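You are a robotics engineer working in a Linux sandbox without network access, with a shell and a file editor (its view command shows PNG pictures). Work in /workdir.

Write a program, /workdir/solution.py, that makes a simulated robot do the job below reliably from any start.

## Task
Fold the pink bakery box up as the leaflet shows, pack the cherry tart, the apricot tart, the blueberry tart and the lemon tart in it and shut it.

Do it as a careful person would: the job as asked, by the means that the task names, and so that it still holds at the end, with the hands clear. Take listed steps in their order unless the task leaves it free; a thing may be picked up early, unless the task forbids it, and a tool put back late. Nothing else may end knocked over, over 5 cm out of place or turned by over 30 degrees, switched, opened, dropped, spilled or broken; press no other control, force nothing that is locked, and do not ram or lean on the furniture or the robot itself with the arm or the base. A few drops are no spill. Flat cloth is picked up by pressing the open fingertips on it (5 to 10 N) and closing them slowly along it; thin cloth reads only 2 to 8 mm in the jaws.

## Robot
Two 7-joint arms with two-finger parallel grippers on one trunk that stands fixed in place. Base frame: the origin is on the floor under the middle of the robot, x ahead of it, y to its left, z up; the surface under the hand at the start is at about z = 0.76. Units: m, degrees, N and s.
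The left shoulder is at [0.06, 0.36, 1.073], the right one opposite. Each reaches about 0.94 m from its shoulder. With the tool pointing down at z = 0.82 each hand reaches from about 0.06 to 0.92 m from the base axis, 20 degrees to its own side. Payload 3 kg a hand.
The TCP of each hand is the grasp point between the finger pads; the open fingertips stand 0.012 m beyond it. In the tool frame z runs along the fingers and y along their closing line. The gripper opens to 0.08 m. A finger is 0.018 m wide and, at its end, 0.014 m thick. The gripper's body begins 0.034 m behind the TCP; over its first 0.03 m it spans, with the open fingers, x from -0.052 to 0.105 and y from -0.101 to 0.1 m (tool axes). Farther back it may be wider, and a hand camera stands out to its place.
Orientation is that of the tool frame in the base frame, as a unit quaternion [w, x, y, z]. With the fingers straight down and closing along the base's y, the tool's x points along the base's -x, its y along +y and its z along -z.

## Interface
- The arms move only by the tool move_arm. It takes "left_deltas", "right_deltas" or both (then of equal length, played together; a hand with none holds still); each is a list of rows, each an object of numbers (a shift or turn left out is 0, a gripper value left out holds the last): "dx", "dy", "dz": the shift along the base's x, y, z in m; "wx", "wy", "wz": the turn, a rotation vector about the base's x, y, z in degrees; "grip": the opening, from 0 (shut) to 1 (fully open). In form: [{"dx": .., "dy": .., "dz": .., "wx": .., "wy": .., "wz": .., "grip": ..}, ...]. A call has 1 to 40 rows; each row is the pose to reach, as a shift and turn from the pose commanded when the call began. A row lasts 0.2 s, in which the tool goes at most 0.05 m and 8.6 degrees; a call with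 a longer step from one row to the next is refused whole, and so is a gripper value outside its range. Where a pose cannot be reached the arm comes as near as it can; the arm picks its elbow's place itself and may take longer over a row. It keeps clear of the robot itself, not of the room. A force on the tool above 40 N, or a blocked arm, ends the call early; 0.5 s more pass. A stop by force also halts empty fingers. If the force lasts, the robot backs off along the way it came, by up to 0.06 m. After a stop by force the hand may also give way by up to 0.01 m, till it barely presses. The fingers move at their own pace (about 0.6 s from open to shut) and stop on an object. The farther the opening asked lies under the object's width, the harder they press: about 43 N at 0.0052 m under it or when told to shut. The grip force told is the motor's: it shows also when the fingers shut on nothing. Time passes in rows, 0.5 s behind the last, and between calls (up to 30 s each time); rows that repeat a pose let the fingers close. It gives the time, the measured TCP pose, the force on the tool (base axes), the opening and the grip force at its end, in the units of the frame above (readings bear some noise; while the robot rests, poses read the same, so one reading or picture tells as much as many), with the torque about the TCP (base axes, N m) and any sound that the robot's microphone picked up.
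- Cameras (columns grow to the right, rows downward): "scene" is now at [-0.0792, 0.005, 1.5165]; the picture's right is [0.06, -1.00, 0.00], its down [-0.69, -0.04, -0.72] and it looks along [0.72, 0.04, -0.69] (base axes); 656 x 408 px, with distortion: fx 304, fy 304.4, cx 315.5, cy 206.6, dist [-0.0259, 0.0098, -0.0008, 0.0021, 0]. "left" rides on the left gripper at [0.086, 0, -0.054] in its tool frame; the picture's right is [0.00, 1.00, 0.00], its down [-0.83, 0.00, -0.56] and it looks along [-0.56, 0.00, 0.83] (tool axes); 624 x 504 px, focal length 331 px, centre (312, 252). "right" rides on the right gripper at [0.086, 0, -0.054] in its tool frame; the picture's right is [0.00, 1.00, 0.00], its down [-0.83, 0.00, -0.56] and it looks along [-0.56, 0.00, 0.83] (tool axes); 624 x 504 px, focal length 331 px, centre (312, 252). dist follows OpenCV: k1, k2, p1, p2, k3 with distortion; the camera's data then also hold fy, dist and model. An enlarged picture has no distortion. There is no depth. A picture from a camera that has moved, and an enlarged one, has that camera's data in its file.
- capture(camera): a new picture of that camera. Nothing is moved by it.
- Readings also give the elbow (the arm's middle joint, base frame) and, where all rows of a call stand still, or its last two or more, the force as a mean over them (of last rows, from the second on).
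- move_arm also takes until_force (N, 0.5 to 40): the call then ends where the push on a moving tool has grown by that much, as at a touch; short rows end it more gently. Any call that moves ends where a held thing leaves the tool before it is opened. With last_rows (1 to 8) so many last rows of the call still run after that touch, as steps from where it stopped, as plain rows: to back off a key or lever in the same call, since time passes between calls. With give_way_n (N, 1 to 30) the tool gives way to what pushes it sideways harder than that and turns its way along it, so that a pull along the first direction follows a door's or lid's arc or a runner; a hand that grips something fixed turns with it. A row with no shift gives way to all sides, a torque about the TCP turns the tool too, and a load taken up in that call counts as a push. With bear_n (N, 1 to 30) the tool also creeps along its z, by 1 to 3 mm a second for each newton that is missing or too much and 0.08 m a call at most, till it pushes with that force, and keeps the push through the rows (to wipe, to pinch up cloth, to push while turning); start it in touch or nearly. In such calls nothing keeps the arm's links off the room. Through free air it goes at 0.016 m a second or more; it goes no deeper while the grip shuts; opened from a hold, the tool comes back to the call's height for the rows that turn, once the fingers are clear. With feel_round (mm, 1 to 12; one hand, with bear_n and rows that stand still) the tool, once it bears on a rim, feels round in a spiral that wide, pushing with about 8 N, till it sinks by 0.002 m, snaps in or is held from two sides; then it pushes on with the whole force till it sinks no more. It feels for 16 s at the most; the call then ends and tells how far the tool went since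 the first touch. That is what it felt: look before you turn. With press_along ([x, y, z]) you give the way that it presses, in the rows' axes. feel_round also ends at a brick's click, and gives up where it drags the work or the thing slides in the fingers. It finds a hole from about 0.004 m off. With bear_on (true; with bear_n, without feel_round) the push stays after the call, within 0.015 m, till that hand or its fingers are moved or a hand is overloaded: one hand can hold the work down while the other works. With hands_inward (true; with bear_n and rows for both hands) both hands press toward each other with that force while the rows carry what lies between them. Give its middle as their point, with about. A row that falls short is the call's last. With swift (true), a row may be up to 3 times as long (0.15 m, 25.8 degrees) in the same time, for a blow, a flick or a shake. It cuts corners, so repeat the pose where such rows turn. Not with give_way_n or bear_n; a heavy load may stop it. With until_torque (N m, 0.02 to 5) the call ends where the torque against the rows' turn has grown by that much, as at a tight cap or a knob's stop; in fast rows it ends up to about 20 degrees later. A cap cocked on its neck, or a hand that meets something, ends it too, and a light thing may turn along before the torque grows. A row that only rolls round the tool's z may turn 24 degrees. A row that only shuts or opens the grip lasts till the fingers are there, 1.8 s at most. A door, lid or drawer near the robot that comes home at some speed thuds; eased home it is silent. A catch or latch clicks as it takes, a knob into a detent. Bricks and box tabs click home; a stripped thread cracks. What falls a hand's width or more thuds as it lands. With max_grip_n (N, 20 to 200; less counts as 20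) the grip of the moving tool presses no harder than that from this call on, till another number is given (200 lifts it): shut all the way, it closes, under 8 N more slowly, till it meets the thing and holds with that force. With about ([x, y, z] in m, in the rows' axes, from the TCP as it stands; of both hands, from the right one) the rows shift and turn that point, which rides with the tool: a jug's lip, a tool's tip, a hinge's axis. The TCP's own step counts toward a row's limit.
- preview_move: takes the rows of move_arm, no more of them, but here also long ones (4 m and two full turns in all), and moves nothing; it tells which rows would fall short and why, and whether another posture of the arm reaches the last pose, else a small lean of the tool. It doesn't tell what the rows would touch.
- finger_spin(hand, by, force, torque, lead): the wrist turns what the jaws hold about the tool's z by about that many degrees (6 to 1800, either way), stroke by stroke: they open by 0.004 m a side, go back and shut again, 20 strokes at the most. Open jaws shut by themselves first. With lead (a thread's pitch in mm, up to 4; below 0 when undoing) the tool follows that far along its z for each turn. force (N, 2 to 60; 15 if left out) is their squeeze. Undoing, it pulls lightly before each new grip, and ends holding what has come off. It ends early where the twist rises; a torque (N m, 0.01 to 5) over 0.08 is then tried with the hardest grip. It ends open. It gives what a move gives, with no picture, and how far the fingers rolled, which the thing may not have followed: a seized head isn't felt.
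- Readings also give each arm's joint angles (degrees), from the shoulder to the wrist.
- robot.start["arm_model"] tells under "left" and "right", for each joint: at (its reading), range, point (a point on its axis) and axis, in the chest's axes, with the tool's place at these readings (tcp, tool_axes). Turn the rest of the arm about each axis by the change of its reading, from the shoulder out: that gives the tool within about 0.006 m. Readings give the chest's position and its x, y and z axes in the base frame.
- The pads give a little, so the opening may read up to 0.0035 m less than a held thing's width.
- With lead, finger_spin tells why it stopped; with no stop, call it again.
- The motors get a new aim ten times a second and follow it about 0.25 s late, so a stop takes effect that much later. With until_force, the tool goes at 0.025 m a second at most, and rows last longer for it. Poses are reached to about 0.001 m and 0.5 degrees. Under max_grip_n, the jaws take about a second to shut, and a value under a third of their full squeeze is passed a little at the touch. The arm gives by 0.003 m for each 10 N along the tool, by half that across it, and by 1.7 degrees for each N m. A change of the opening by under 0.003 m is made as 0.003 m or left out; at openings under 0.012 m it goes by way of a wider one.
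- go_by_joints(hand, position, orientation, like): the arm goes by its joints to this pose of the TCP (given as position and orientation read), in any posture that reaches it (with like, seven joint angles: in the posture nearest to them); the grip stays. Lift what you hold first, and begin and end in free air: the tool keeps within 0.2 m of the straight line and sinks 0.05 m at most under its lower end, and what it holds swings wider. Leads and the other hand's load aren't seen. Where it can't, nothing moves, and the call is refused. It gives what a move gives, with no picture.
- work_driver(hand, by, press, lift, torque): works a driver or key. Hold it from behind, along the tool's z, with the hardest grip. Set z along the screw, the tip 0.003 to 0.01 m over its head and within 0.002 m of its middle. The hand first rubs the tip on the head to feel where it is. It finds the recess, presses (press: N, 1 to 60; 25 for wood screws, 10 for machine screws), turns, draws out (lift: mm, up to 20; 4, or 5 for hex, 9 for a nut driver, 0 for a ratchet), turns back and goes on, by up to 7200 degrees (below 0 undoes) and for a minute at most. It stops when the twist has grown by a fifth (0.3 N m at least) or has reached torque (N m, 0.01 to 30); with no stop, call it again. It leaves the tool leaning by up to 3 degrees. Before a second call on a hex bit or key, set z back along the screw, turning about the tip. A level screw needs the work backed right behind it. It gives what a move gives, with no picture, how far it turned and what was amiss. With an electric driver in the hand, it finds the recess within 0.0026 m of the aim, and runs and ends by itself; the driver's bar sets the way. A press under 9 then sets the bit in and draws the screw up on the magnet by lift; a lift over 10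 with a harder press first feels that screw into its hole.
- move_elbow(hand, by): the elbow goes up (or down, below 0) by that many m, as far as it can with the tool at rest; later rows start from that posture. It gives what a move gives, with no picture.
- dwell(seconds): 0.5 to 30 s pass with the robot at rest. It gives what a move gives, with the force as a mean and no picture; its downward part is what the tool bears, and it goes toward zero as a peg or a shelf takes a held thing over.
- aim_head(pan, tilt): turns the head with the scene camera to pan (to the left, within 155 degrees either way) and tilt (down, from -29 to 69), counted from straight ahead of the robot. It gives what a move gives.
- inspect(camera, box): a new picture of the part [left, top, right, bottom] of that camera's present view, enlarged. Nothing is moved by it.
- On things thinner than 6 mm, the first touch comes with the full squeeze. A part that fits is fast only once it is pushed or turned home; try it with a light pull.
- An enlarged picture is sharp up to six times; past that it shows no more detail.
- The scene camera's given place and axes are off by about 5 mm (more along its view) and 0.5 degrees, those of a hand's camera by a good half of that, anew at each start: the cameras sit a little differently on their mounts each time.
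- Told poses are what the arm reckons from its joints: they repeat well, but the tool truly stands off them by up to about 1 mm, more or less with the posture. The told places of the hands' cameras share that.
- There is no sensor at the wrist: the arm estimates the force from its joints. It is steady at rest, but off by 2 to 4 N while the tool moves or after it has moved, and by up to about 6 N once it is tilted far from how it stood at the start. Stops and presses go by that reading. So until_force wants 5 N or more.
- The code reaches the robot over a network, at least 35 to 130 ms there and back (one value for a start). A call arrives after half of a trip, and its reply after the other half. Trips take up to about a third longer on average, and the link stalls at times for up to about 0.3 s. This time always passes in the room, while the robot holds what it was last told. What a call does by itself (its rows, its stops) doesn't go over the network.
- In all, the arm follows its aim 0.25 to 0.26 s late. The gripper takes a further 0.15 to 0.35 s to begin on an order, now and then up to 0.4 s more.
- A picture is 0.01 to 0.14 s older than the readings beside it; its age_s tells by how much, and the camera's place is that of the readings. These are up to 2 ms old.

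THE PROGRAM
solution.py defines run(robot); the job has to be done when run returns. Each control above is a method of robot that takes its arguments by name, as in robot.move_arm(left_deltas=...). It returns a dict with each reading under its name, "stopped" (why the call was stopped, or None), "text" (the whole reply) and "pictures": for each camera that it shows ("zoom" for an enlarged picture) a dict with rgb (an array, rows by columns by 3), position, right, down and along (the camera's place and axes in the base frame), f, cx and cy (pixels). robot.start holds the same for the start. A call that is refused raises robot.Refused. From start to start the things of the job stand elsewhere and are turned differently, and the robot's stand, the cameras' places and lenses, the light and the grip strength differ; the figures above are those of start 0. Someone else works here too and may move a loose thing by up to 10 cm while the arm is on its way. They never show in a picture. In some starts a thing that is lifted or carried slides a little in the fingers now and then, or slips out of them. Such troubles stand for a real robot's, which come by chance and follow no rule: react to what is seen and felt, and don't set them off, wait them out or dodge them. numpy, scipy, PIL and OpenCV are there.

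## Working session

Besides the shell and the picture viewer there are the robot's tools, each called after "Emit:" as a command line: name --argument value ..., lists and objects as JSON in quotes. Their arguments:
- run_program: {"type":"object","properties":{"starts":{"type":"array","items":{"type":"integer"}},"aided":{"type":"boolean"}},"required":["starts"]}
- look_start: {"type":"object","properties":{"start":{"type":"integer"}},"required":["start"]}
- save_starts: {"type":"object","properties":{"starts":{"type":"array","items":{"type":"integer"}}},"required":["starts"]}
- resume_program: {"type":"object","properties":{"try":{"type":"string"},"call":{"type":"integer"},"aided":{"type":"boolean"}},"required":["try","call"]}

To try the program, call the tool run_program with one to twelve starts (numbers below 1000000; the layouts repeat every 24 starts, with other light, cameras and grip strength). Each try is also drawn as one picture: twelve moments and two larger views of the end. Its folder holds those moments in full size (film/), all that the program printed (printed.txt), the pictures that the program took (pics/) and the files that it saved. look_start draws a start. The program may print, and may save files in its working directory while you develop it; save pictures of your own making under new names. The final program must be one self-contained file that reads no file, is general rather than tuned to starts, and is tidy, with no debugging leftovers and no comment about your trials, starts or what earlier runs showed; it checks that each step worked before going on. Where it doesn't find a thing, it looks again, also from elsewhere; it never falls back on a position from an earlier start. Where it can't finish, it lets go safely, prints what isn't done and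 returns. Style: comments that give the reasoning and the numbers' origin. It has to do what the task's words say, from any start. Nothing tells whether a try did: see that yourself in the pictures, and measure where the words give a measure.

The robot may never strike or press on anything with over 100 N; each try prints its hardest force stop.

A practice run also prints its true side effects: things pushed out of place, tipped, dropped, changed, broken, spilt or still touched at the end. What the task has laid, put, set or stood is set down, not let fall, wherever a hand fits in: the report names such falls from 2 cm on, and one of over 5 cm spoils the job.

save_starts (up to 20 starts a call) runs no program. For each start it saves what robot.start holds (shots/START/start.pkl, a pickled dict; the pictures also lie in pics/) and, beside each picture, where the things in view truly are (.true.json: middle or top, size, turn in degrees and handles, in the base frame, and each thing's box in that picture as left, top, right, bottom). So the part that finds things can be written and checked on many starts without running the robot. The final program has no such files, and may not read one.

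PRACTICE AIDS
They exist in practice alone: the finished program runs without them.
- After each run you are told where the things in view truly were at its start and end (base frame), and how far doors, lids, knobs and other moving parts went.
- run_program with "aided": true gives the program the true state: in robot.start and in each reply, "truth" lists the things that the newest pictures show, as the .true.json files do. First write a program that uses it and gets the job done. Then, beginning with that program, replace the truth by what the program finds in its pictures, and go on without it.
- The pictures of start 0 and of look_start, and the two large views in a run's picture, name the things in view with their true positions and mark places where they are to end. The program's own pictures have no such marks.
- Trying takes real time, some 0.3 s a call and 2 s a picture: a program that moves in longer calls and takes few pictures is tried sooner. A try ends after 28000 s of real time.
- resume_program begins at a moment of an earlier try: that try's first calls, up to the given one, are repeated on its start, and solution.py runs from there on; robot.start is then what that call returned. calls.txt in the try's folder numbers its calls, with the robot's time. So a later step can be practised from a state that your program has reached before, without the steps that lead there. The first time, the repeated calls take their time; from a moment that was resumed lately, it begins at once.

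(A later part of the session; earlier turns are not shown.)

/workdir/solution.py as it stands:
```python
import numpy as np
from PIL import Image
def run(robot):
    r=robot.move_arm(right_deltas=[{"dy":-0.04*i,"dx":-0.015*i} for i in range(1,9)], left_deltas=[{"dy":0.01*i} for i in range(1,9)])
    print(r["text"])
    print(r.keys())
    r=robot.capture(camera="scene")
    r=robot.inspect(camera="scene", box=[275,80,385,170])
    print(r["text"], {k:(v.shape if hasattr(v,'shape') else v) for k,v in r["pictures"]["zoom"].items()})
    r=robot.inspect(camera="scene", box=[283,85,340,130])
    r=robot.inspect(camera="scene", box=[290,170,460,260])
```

View /workdir/pics/m0.png

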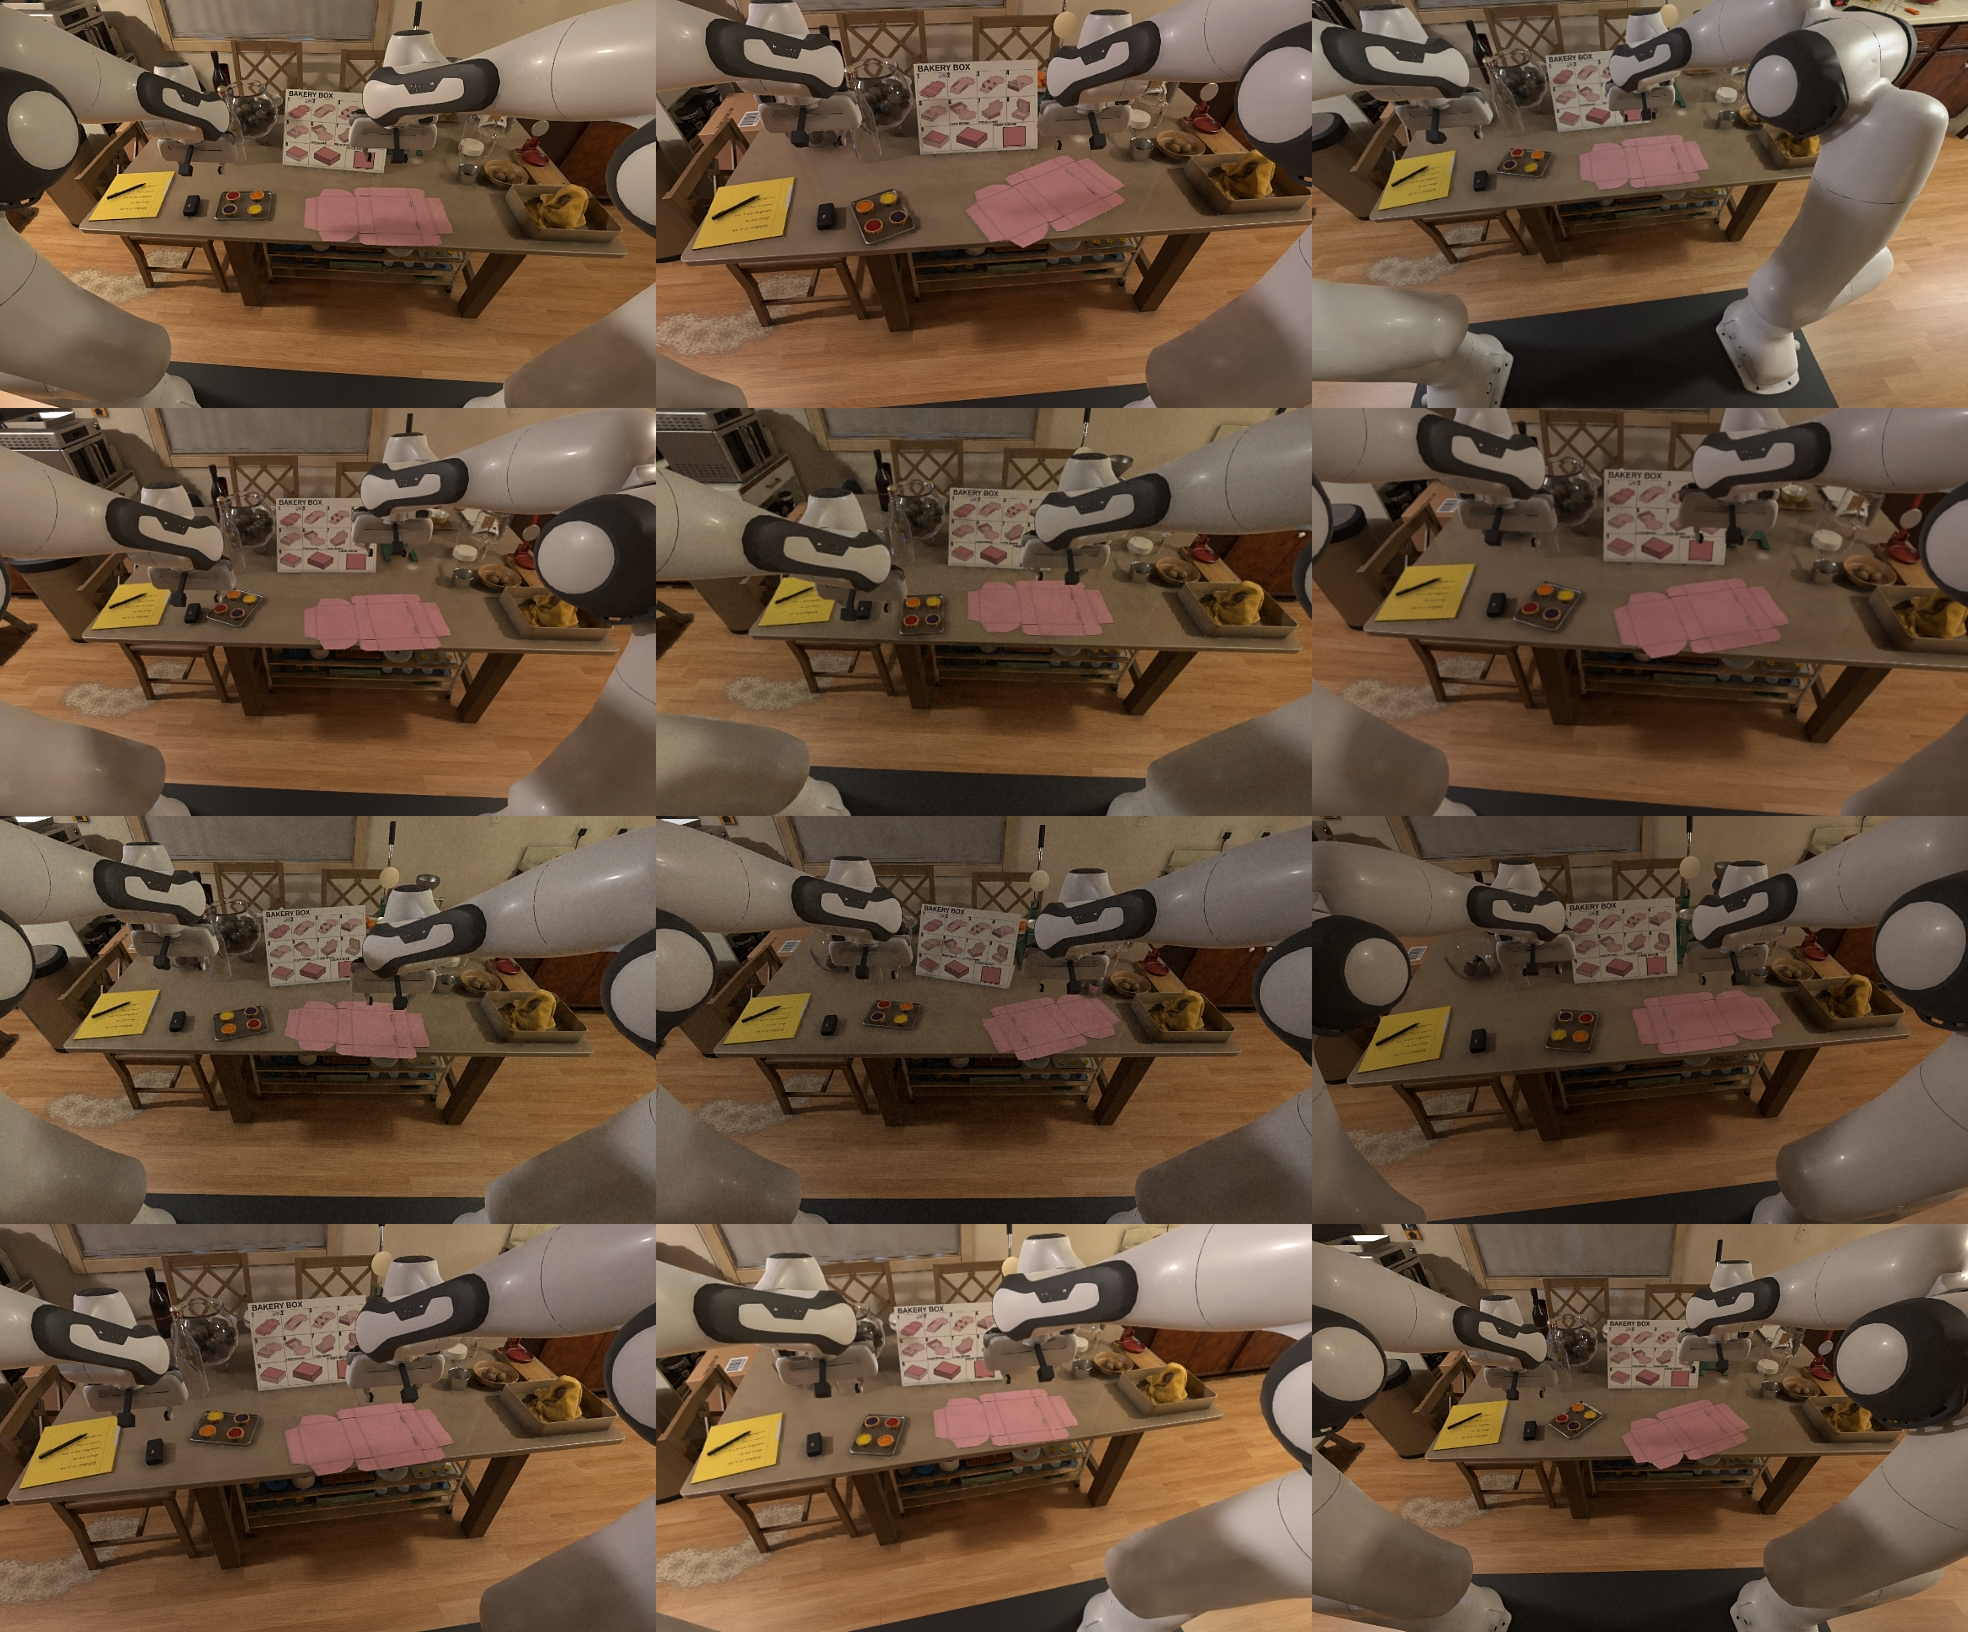

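```bash
cd /workdir; ls -R runs; cat runs/003_start0/calls.txt
```

```text
runs:
003_start0

runs/003_start0:
calls.txt
film
film.png
pics
printed.txt
solution.py

runs/003_start0/film:
00_0s.png
01_0s.png
02_0s.png
03_2s.png
04_2s.png
05_2s.png
06_2s.png
07_2s.png
08_2s.png
09_3s.png
10_3s.png
11_3s.png

runs/003_start0/pics:
000_left.json
000_left.png
000_right.json
000_right.png
000_scene.json
000_scene.png
002_scene.json
002_scene.png
003_zoom.json
003_zoom.png
004_zoom.json
004_zoom.png
005_zoom.json
005_zoom.png
1 2.2 s move_arm
2 2.3 s capture
3 2.5 s inspect
4 2.6 s inspect
5 2.8 s inspect
```

View /workdir/runs/003_start0/pics/003_zoom.png

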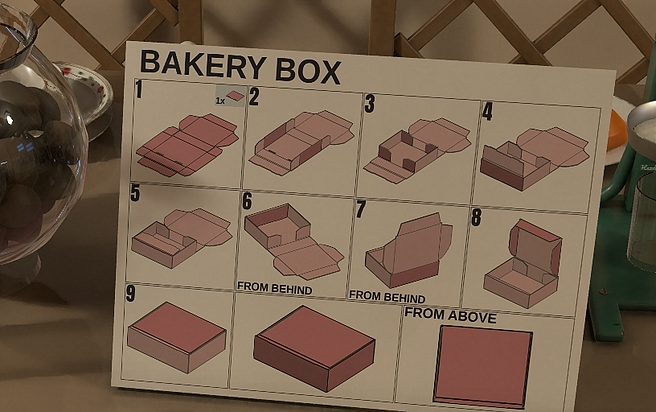

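View /workdir/runs/003_start0/pics/005_zoom.png

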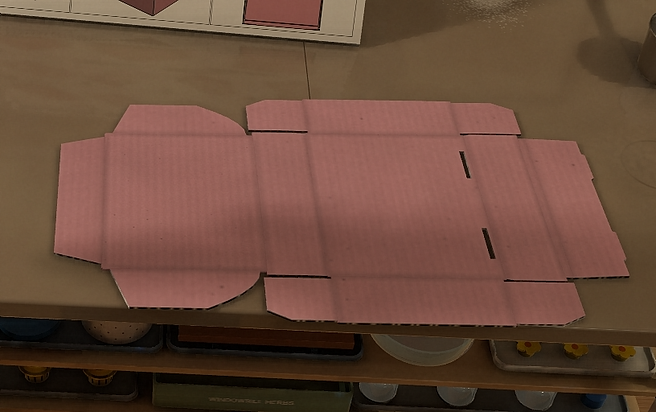

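```bash
cd /workdir; cat > lib0.py <<'E'
import numpy as np
from scipy.spatial.transform import Rotation as Rot
def q2R(q): return Rot.from_quat([q[1],q[2],q[3],q[0]]).as_matrix()
def R2q(R):
    q=Rot.from_matrix(R).as_quat(); return [q[3],q[0],q[1],q[2]]
DOWN=np.diag([-1.,1,-1])
def rv(v): return Rot.from_rotvec(np.radians(v)).as_matrix()
class B:
    def __init__(s,robot): s.r=robot; s.last=robot.start
    def pose(s,h): return np.array(s.last[h+'_position']), q2R(s.last[h+'_orientation'])
    def go(s,h,p,R,grip=None,**kw):
        p0,R0=s.pose(h); d=np.array(p)-p0; w=np.degrees(Rot.from_matrix(R@R0.T).as_rotvec())
        n=int(max(1,np.ceil(np.linalg.norm(d)/0.04),np.ceil(np.linalg.norm(w)/8)))
        rows=[dict(zip('dx dy dz wx wy wz'.split(),[float(x) for x in np.r_[d,w]*(i+1)/n])) for i in range(n)]
        if grip is not None:
            for r in rows: r['grip']=grip
        s.last=s.r.move_arm(**{h+'_deltas':rows},**kw); return s.last
E
cat lib0.py > solution.py; cat >> solution.py <<'E'
def run(robot):
    b=B(robot)
    b.go('left',[0.5,0.45,1.05],DOWN)
    r=b.go('right',[0.86,-0.07,1.0],rv([0,-15,0])@DOWN)
    print(r['text'])
    r=robot.capture(camera='right')
    for box in ([100,150,312,320],[312,150,524,320],[100,250,312,420],[312,250,524,420],[100,50,312,220],[312,50,524,220]):
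        robot.inspect(camera='right',box=box)
    r=b.go('right',[0.66,-0.15,1.08],rv([0,34,0])@DOWN)
    print(r['text'])
    r=robot.capture(camera='right')
    r=b.go('right',[0.66,-0.28,0.92],rv([0,34,0])@DOWN)
    r=robot.capture(camera='right')
    r=b.go('right',[0.66,-0.0,0.92],rv([0,34,0])@DOWN)
    r=robot.capture(camera='right')
    r=b.go('right',[0.52,-0.25,0.82],rv([0,-20,0])@DOWN)
    r=robot.capture(camera='right')
E
```

```text
(no output)
```

Emit:
run_program --starts '[0]'

```text
start 0: the program ran to its end; ended at 15 s after 17 calls; force stops 0; side effects: none; picture: runs/004_start0/film.png
truly, at the start (base frame, m): pink bakery box middle [0.686, -0.222, 0.761], turned 2.0 degrees; cherry tart middle [0.727, 0.36, 0.774], turned -85.0 degrees; pink bakery box inside top [0.686, -0.22, 0.763], turned 2.0 degrees; apricot tart middle [0.734, 0.272, 0.774], turned -62.0 degrees; blueberry tart middle [0.655, 0.354, 0.774], turned -39.0 degrees; lemon tart middle [0.662, 0.267, 0.774], turned -16.0 degrees; measure button middle [0.657, 0.497, 0.789], slid to -0.0 (shut 0.0, open 0.003); tin tart tray middle [0.695, 0.313, 0.766], turned -85.0 degrees; laser measure middle [0.675, 0.5, 0.773], turned 8.0 degrees; pink bakery box left back ear middle [0.566, -0.124, 0.761], turned to 0.0 degrees (shut 90.0, open 0.0); pink bakery box left side middle [0.569, -0.226, 0.761], turned to -0.0 degrees (shut 90.0, open 0.0); pink bakery box left lid wing middle [0.573, -0.023, 0.761], turned to 0.0 degrees (shut 90.0, open 0.0); pink bakery box back wall middle [0.683, -0.12, 0.761], turned to -0.0 degrees (shut 90.0, open 0.0); pink bakery box lid middle [0.679, -0.023, 0.761], turned to 0.0 degrees (shut 90.0, open 0.0); pink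 bakery box left front ear middle [0.573, -0.329, 0.761], turned to -0.0 degrees (shut 90.0, open 0.0); pink bakery box lid flap middle [0.676, 0.07, 0.761], turned to 0.0 degrees (shut 90.0, open 0.0)
truly, at the end (base frame, m): pink bakery box middle [0.686, -0.222, 0.761], turned 2.0 degrees; cherry tart middle [0.727, 0.36, 0.774], turned -85.0 degrees; pink bakery box inside top [0.686, -0.22, 0.763], turned 2.0 degrees; apricot tart middle [0.734, 0.272, 0.774], turned -62.0 degrees; blueberry tart middle [0.655, 0.354, 0.774], turned -39.0 degrees; lemon tart middle [0.662, 0.267, 0.774], turned -16.0 degrees; pink bakery box left side middle [0.569, -0.226, 0.761], turned to -0.0 degrees (shut 90.0, open 0.0); pink bakery box left front ear middle [0.573, -0.329, 0.761], turned to -0.0 degrees (shut 90.0, open 0.0); pink bakery box left back ear middle [0.566, -0.124, 0.761], turned to 0.0 degrees (shut 90.0, open 0.0); pink bakery box front wall middle [0.69, -0.324, 0.761], turned to -0.0 degrees (shut 90.0, open 0.0); pink bakery box wall top middle [0.691, -0.353, 0.761], turned to -0.0 degrees (shut 90.0, open 0.0); pink bakery box back wall middle [0.683, -0.12, 0.761], turned to -0.0 degrees (shut 90.0, open 0.0); pink bakery box inner wall middle [0.692, -0.381, 0.761], turned to -0.0 degrees (shut 90.0, open 0.0); pink bakery box left lid wing middle [0.573, -0.023, 0.761], turned to 0.0 degrees (shut 90.0, open 0.0); pink bakery box lid middle [0.679, -0.023, 0.761], turned to 0.0 degrees (shut 90.0, open 0.0); pink bakery box right side middle [0.804, -0.218, 0.761], turned to 0.0 degrees (shut 90.0, open 0.0)
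truly, parts that move: measure button slides from 0 (shut) to 3 (open) mm: -0 at the start, -0 to -0 on the way, -0 at the end; pink bakery box left back ear turns from 90 (shut) to 0 (open) degrees: 0 at the start, 0 to 0 on the way, 0 at the end; pink bakery box left side turns from 90 (shut) to 0 (open) degrees: -0 at the start, -0 to -0 on the way, -0 at the end; pink bakery box left lid wing turns from 90 (shut) to 0 (open) degrees: 0 at the start, 0 to 0 on the way, 0 at the end; pink bakery box back wall turns from 90 (shut) to 0 (open) degrees: -0 at the start, -0 to -0 on the way, -0 at the end; pink bakery box lid turns from 90 (shut) to 0 (open) degrees: 0 at the start, 0 to 0 on the way, 0 at the end; pink bakery box left front ear turns from 90 (shut) to 0 (open) degrees: -0 at the start, -0 to -0 on the way, -0 at the end; pink bakery box lid flap turns from 90 (shut) to 0 (open) degrees: 0 at the start, 0 to 0 on the way, 0 at the end
t: 4.0
left_position: [0.4997, 0.4501, 1.05]
left_orientation: [0.0, 0.0, 1.0, 0.0]
left_force: [0.1, 0.3, 1.2]
left_torque: [-0.12, -0.13, -0.36]
left_opening: 0.0799
left_grasp_force: 0.1
left_joint angles: [-5.0, -15.6, -6.3, 138.9, -2.0, 56.6, -10.0]
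left_elbow: [0.053, 0.3681, 1.399]
right_position: [0.8556, -0.0703, 1.0013]
right_orientation: [0.131, 0.0, 0.991, 0.001]
right_force: [0.2, 0.6, 2.1]
right_torque: [-0.18, -0.1, -0.08]
right_opening: 0.0799
right_grasp_force: 0.0
right_joint angles: [20.9, 68.0, 0.7, 24.6, -6.2, 73.4, 22.2]
right_elbow: [0.362, -0.2433, 1.1148]
right hand out of reach, approached as far as the arm can: row 8 (row 8: the arm is stretched; short by 0.005 m and 0.0 degrees)
right joints allow a turn about the tool's z of: [100.0, -230.0]
chest position: [-0.0001, -0.0, 1.073]
chest axes: [[1.0, 0.0, 0.0001], [0.0, 1.0, -0.0001], [-0.0001, 0.0001, 1.0]]
head pan, tilt: [3.4, 43.7]
t: 7.5
left_position: [0.4999, 0.45, 1.05]
left_orientation: [0.0, 0.0, 1.0, 0.0]
left_force: [0.2, -0.7, 2.0]
left_torque: [-0.11, -0.22, -0.36]
left_opening: 0.0799
left_grasp_force: 0.1
left_joint angles: [-5.0, -15.6, -6.3, 138.9, -2.0, 56.6, -10.0]
left_elbow: [0.053, 0.3681, 1.399]
right_position: [0.6604, -0.1506, 1.0802]
right_orientation: [-0.292, -0.002, 0.956, 0.001]
right_force: [1.4, 3.2, 2.4]
right_torque: [-0.13, -0.11, 0.12]
right_opening: 0.0799
right_grasp_force: 0.1
right_joint angles: [13.6, 46.0, 4.2, 46.7, 7.7, 119.8, 19.1]
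right_elbow: [0.3349, -0.287, 1.233]
right joints allow a turn about the tool's z of: [100.0, -240.0]
chest position: [-0.0, -0.0002, 1.073]
chest axes: [[1.0, -0.0001, 0.0], [0.0001, 1.0, 0.0], [0.0, 0.0, 1.0]]
head pan, tilt: [3.4, 43.7]
```

```bash
cd /workdir; ls runs/004_start0/pics; cat > mont.py <<'E'
import sys
from PIL import Image
out=sys.argv[1]; nc=int(sys.argv[2]); sc=float(sys.argv[3]); fs=sys.argv[4:]
ims=[Image.open(f).convert('RGB') for f in fs]
ims=[i.resize((int(i.width*sc),int(i.height*sc)),Image.LANCZOS) for i in ims]
w=max(i.width for i in ims); h=max(i.height for i in ims)
W=Image.new('RGB',(w*nc,h*((len(ims)+nc-1)//nc)))
for k,i in enumerate(ims): W.paste(i,((k%nc)*w,(k//nc)*h))
W.save(out)
E
python3 mont.py pics/a.png 2 1 runs/004_start0/pics/0{03,11,13,15}_right.png
```

```text
000_left.json
000_left.png
000_right.json
000_right.png
000_scene.json
000_scene.png
003_right.json
003_right.png
004_zoom.json
004_zoom.png
005_zoom.json
005_zoom.png
006_zoom.json
006_zoom.png
007_zoom.json
007_zoom.png
008_zoom.json
008_zoom.png
010_zoom.json
010_zoom.png
012_right.json
012_right.png
014_right.json
014_right.png
017_right.json
017_right.png
019_right.json
019_right.pngTraceback (most recent call last):
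  File "/workdir/mont.py", line 4, in <module>
    ims=[Image.open(f).convert('RGB') for f in fs]
         ~~~~~~~~~~^^^
    fp = builtins.open(filename, "rb")
FileNotFoundError: [Errno 2] No such file or directory: 'runs/004_start0/pics/011_right.png'
```

View /workdir/pics/a.png

```text
The path /workdir/pics/a.png does not exist. Please provide a valid path.
```

```bash
cd /workdir; python3 mont.py pics/a.png 2 1 runs/004_start0/pics/0{03,12,14,17}_right.png; python3 - <<'E'
from PIL import Image
import glob
fs=[f'/workdir/runs/004_start0/pics/{k:03d}_zoom.png' for k in (7,6,5,4)]
ims=[Image.open(f).rotate(180) for f in fs]
W=Image.new('RGB',(ims[0].width*2,ims[0].height*2))
for k,i in enumerate(ims): W.paste(i,((k%2)*i.width,(k//2)*i.height))
W.save('/workdir/pics/b.png')
E
```

```text
(no output)
```

View /workdir/pics/a.png

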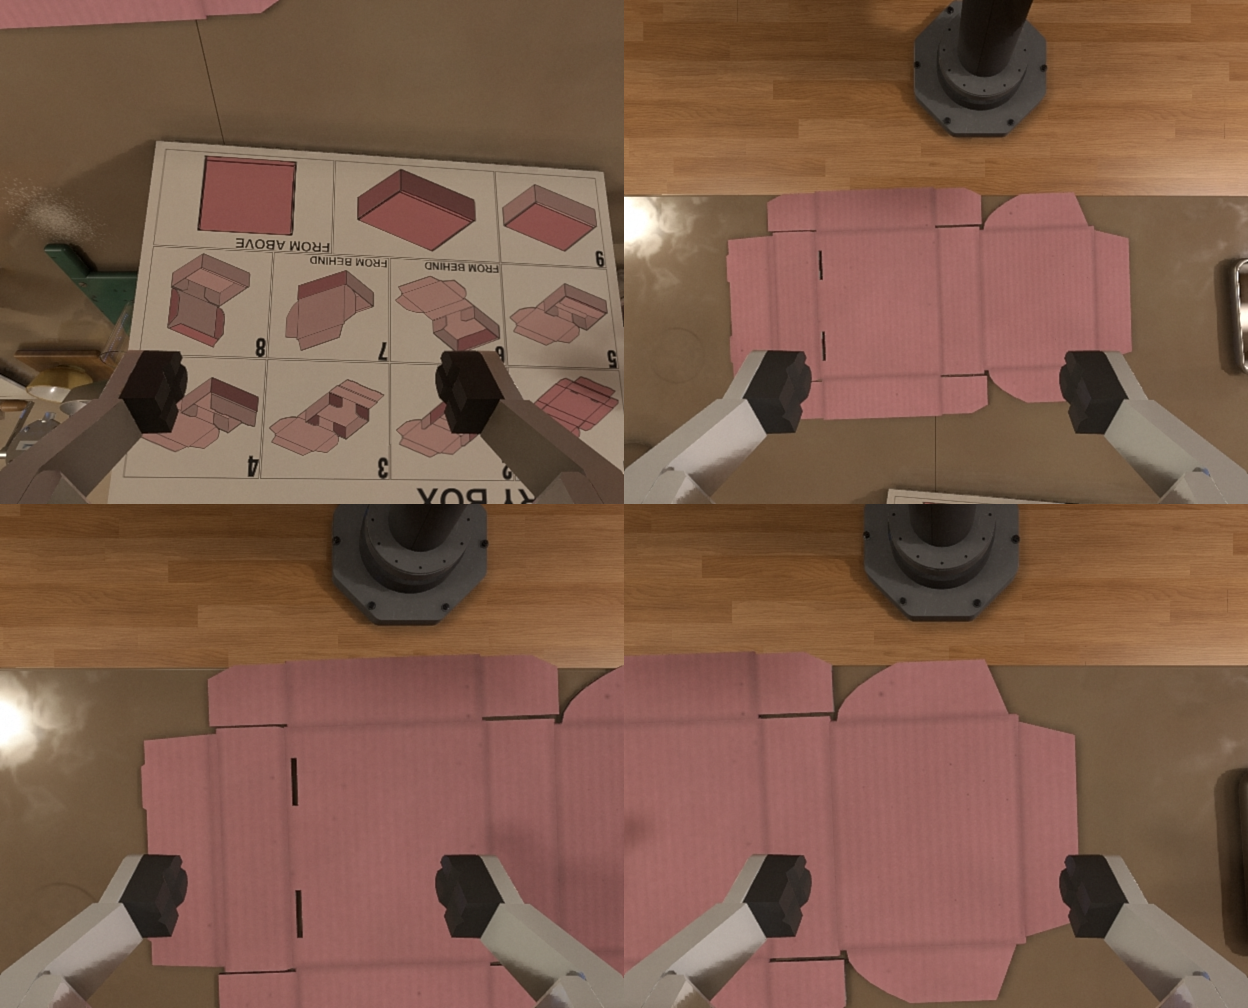

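View /workdir/pics/b.png

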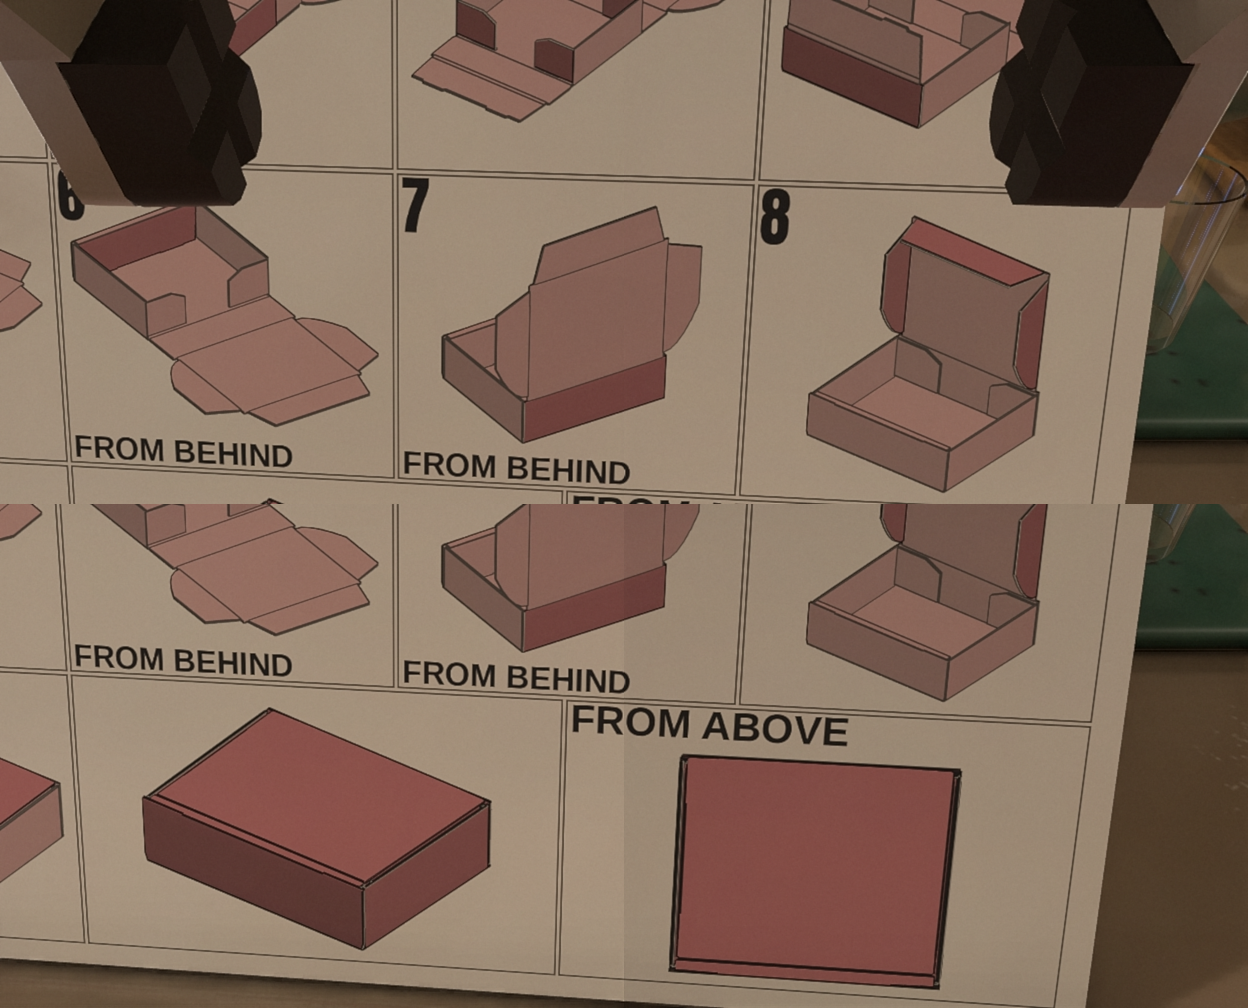

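```bash
cd /workdir; cat > t.py <<'E'
import json,glob,pickle,numpy as np
acc={}
for s in range(24):
    d={}
    for f in glob.glob(f'shots/{s}/pics/*.true.json'):
        for t in json.load(open(f))['things']: d[t['name']]=t
    b=d['pink bakery box']; c=np.array(b['centre']); a=np.radians(b['yaw'])
    R=np.array([[np.cos(a),-np.sin(a),0],[np.sin(a),np.cos(a),0],[0,0,1]])
    for k,v in d.items():
        if 'bakery' in k and 'pivot' in v:
            acc.setdefault(k,[]).append(np.r_[R.T@(np.array(v['pivot'])-c),R.T@(np.array(v['centre'])-c),R.T@np.array(v['axis']),R.T@(np.array(v.get('handles',[c])[0])-c),v['shut_open']])
np.set_printoptions(precision=4,suppress=True,linewidth=200)
for k,v in sorted(acc.items()): print(k[16:].ljust(16),len(v),np.mean(v,0))
E
python3 t.py
cat > vis.py <<'E'
import json,numpy as np,cv2
from PIL import Image
def load(f):
    c=json.load(open(f[:-4]+'.json')); c['rgb']=np.array(Image.open(f).convert('RGB'))
    for k in('position','right','down','along'): c[k]=np.array(c[k])
    return c
def project(c,P):
    d=np.asarray(P)-c['position']; z=d@c['along']; x=d@c['right']/z; y=d@c['down']/z
    if c.get('dist') is not None:
        k1,k2,p1,p2,k3=c['dist']; r2=x*x+y*y; g=1+k1*r2+k2*r2**2+k3*r2**3
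        x,y=x*g+2*p1*x*y+p2*(r2+2*x*x),y*g+p1*(r2+2*y*y)+2*p2*x*y
    return np.stack([c['cx']+c['f']*x,c['cy']+c.get('fy',c['f'])*y],-1)
def ortho(c,ctr,yaw,xr,yr,res,z=0.763):
    a=np.radians(yaw); u=np.arange(xr[0],xr[1],res); v=np.arange(yr[0],yr[1],res)
    U,V=np.meshgrid(u,v,indexing='ij')
    P=np.stack([ctr[0]+np.cos(a)*U-np.sin(a)*V,ctr[1]+np.sin(a)*U+np.cos(a)*V,0*U+z],-1)
    px=project(c,P).astype(np.float32)
    return cv2.remap(c['rgb'],px[...,0],px[...,1],cv2.INTER_CUBIC)
E
python3 - <<'E'
import sys; sys.path.insert(0,'/workdir')
from vis import *
out=[]
for f,yr in (('014',(-0.2,0.06)),('017',(0.06,0.33))):
    c=load(f'/workdir/runs/004_start0/pics/{f}_right.png')
    out.append(ortho(c,(0.686,-0.222),2.1,(-0.16,0.16),yr,0.0003))
o=np.hstack(out).copy()
for y in np.arange(-0.2,0.33,0.02):
    x=int((y+0.2)/0.0003); cv2.line(o,(x,0),(x,10),(255,255,0)); cv2.putText(o,str(int(round(y*1000))),(x-12,24),0,0.4,(255,255,0)); cv2.drawMarker(o,(x,533),(255,255,0),0,8)
for y in np.arange(-0.16,0.16,0.02):
    x=int((y+0.16)/0.0003); cv2.line(o,(0,x),(10,x),(255,255,0)); cv2.putText(o,str(int(round(y*1000))),(12,x+4),0,0.4,(255,255,0))
Image.fromarray(o).save('/workdir/pics/a.png')
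E
```

```text
back wall        24 [ 0.      0.0765  0.     -0.0001  0.1022  0.      1.0001  0.0014  0.      0.      0.      0.     90.      0.    ]
front wall       12 [ 0.0001 -0.0767  0.     -0.0001 -0.1022  0.     -0.9998 -0.0018  0.      0.      0.      0.     90.      0.    ]
inner wall       7 [ 0.0005 -0.1343  0.      0.0006 -0.1596  0.     -0.9997 -0.004   0.      0.0006 -0.1766  0.     90.      0.    ]
left back ear    21 [-0.1177  0.0731  0.     -0.1169  0.1017  0.      1.0003  0.0007  0.     -0.1069  0.1236  0.     90.      0.    ]
left front ear   19 [-0.1177 -0.0733  0.     -0.117  -0.1025  0.     -1.0003 -0.0009  0.     -0.1068 -0.1253  0.     90.      0.    ]
left lid wing    18 [-0.0872  0.1993  0.     -0.1066  0.2025  0.     -0.0013  1.0004  0.     -0.1221  0.2143  0.     90.      0.    ]
left side        21 [-0.0915 -0.      0.     -0.1171 -0.0001  0.     -0.0007  1.0003  0.      0.      0.      0.     90.      0.    ]
lid              17 [-0.0001  0.1277  0.     -0.0002  0.1993  0.      1.0003  0.0007  0.      0.      0.      0.     90.      0.    ]
lid flap         8 [ 0.      0.2708  0.      0.      0.2918  0.      1.0009 -0.0001  0.     -0.0003  0.3057  0.     90.      0.    ]
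right back ear   10 [ 0.1179  0.0734  0.      0.1169  0.102   0.      0.9991  0.0027  0.      0.1126  0.1238  0.     90.      0.    ]
right front ear  4 [ 0.1185 -0.0728  0.      0.1179 -0.1018  0.     -0.9989 -0.0037  0.      0.1135 -0.1246  0.     90.      0.    ]
right lid wing   4 [ 0.0862  0.1996  0.      0.1059  0.2027  0.      0.0056 -0.9989  0.      0.1212  0.2147  0.     90.      0.    ]
right side       7 [ 0.0917  0.0003  0.      0.1172  0.0002  0.      0.0024 -0.9993  0.      0.      0.      0.     90.      0.    ]
wall top         9 [ 0.     -0.1276  0.      0.0002 -0.1312  0.     -0.9991 -0.002   0.      0.      0.      0.     90.      0.    ]
```

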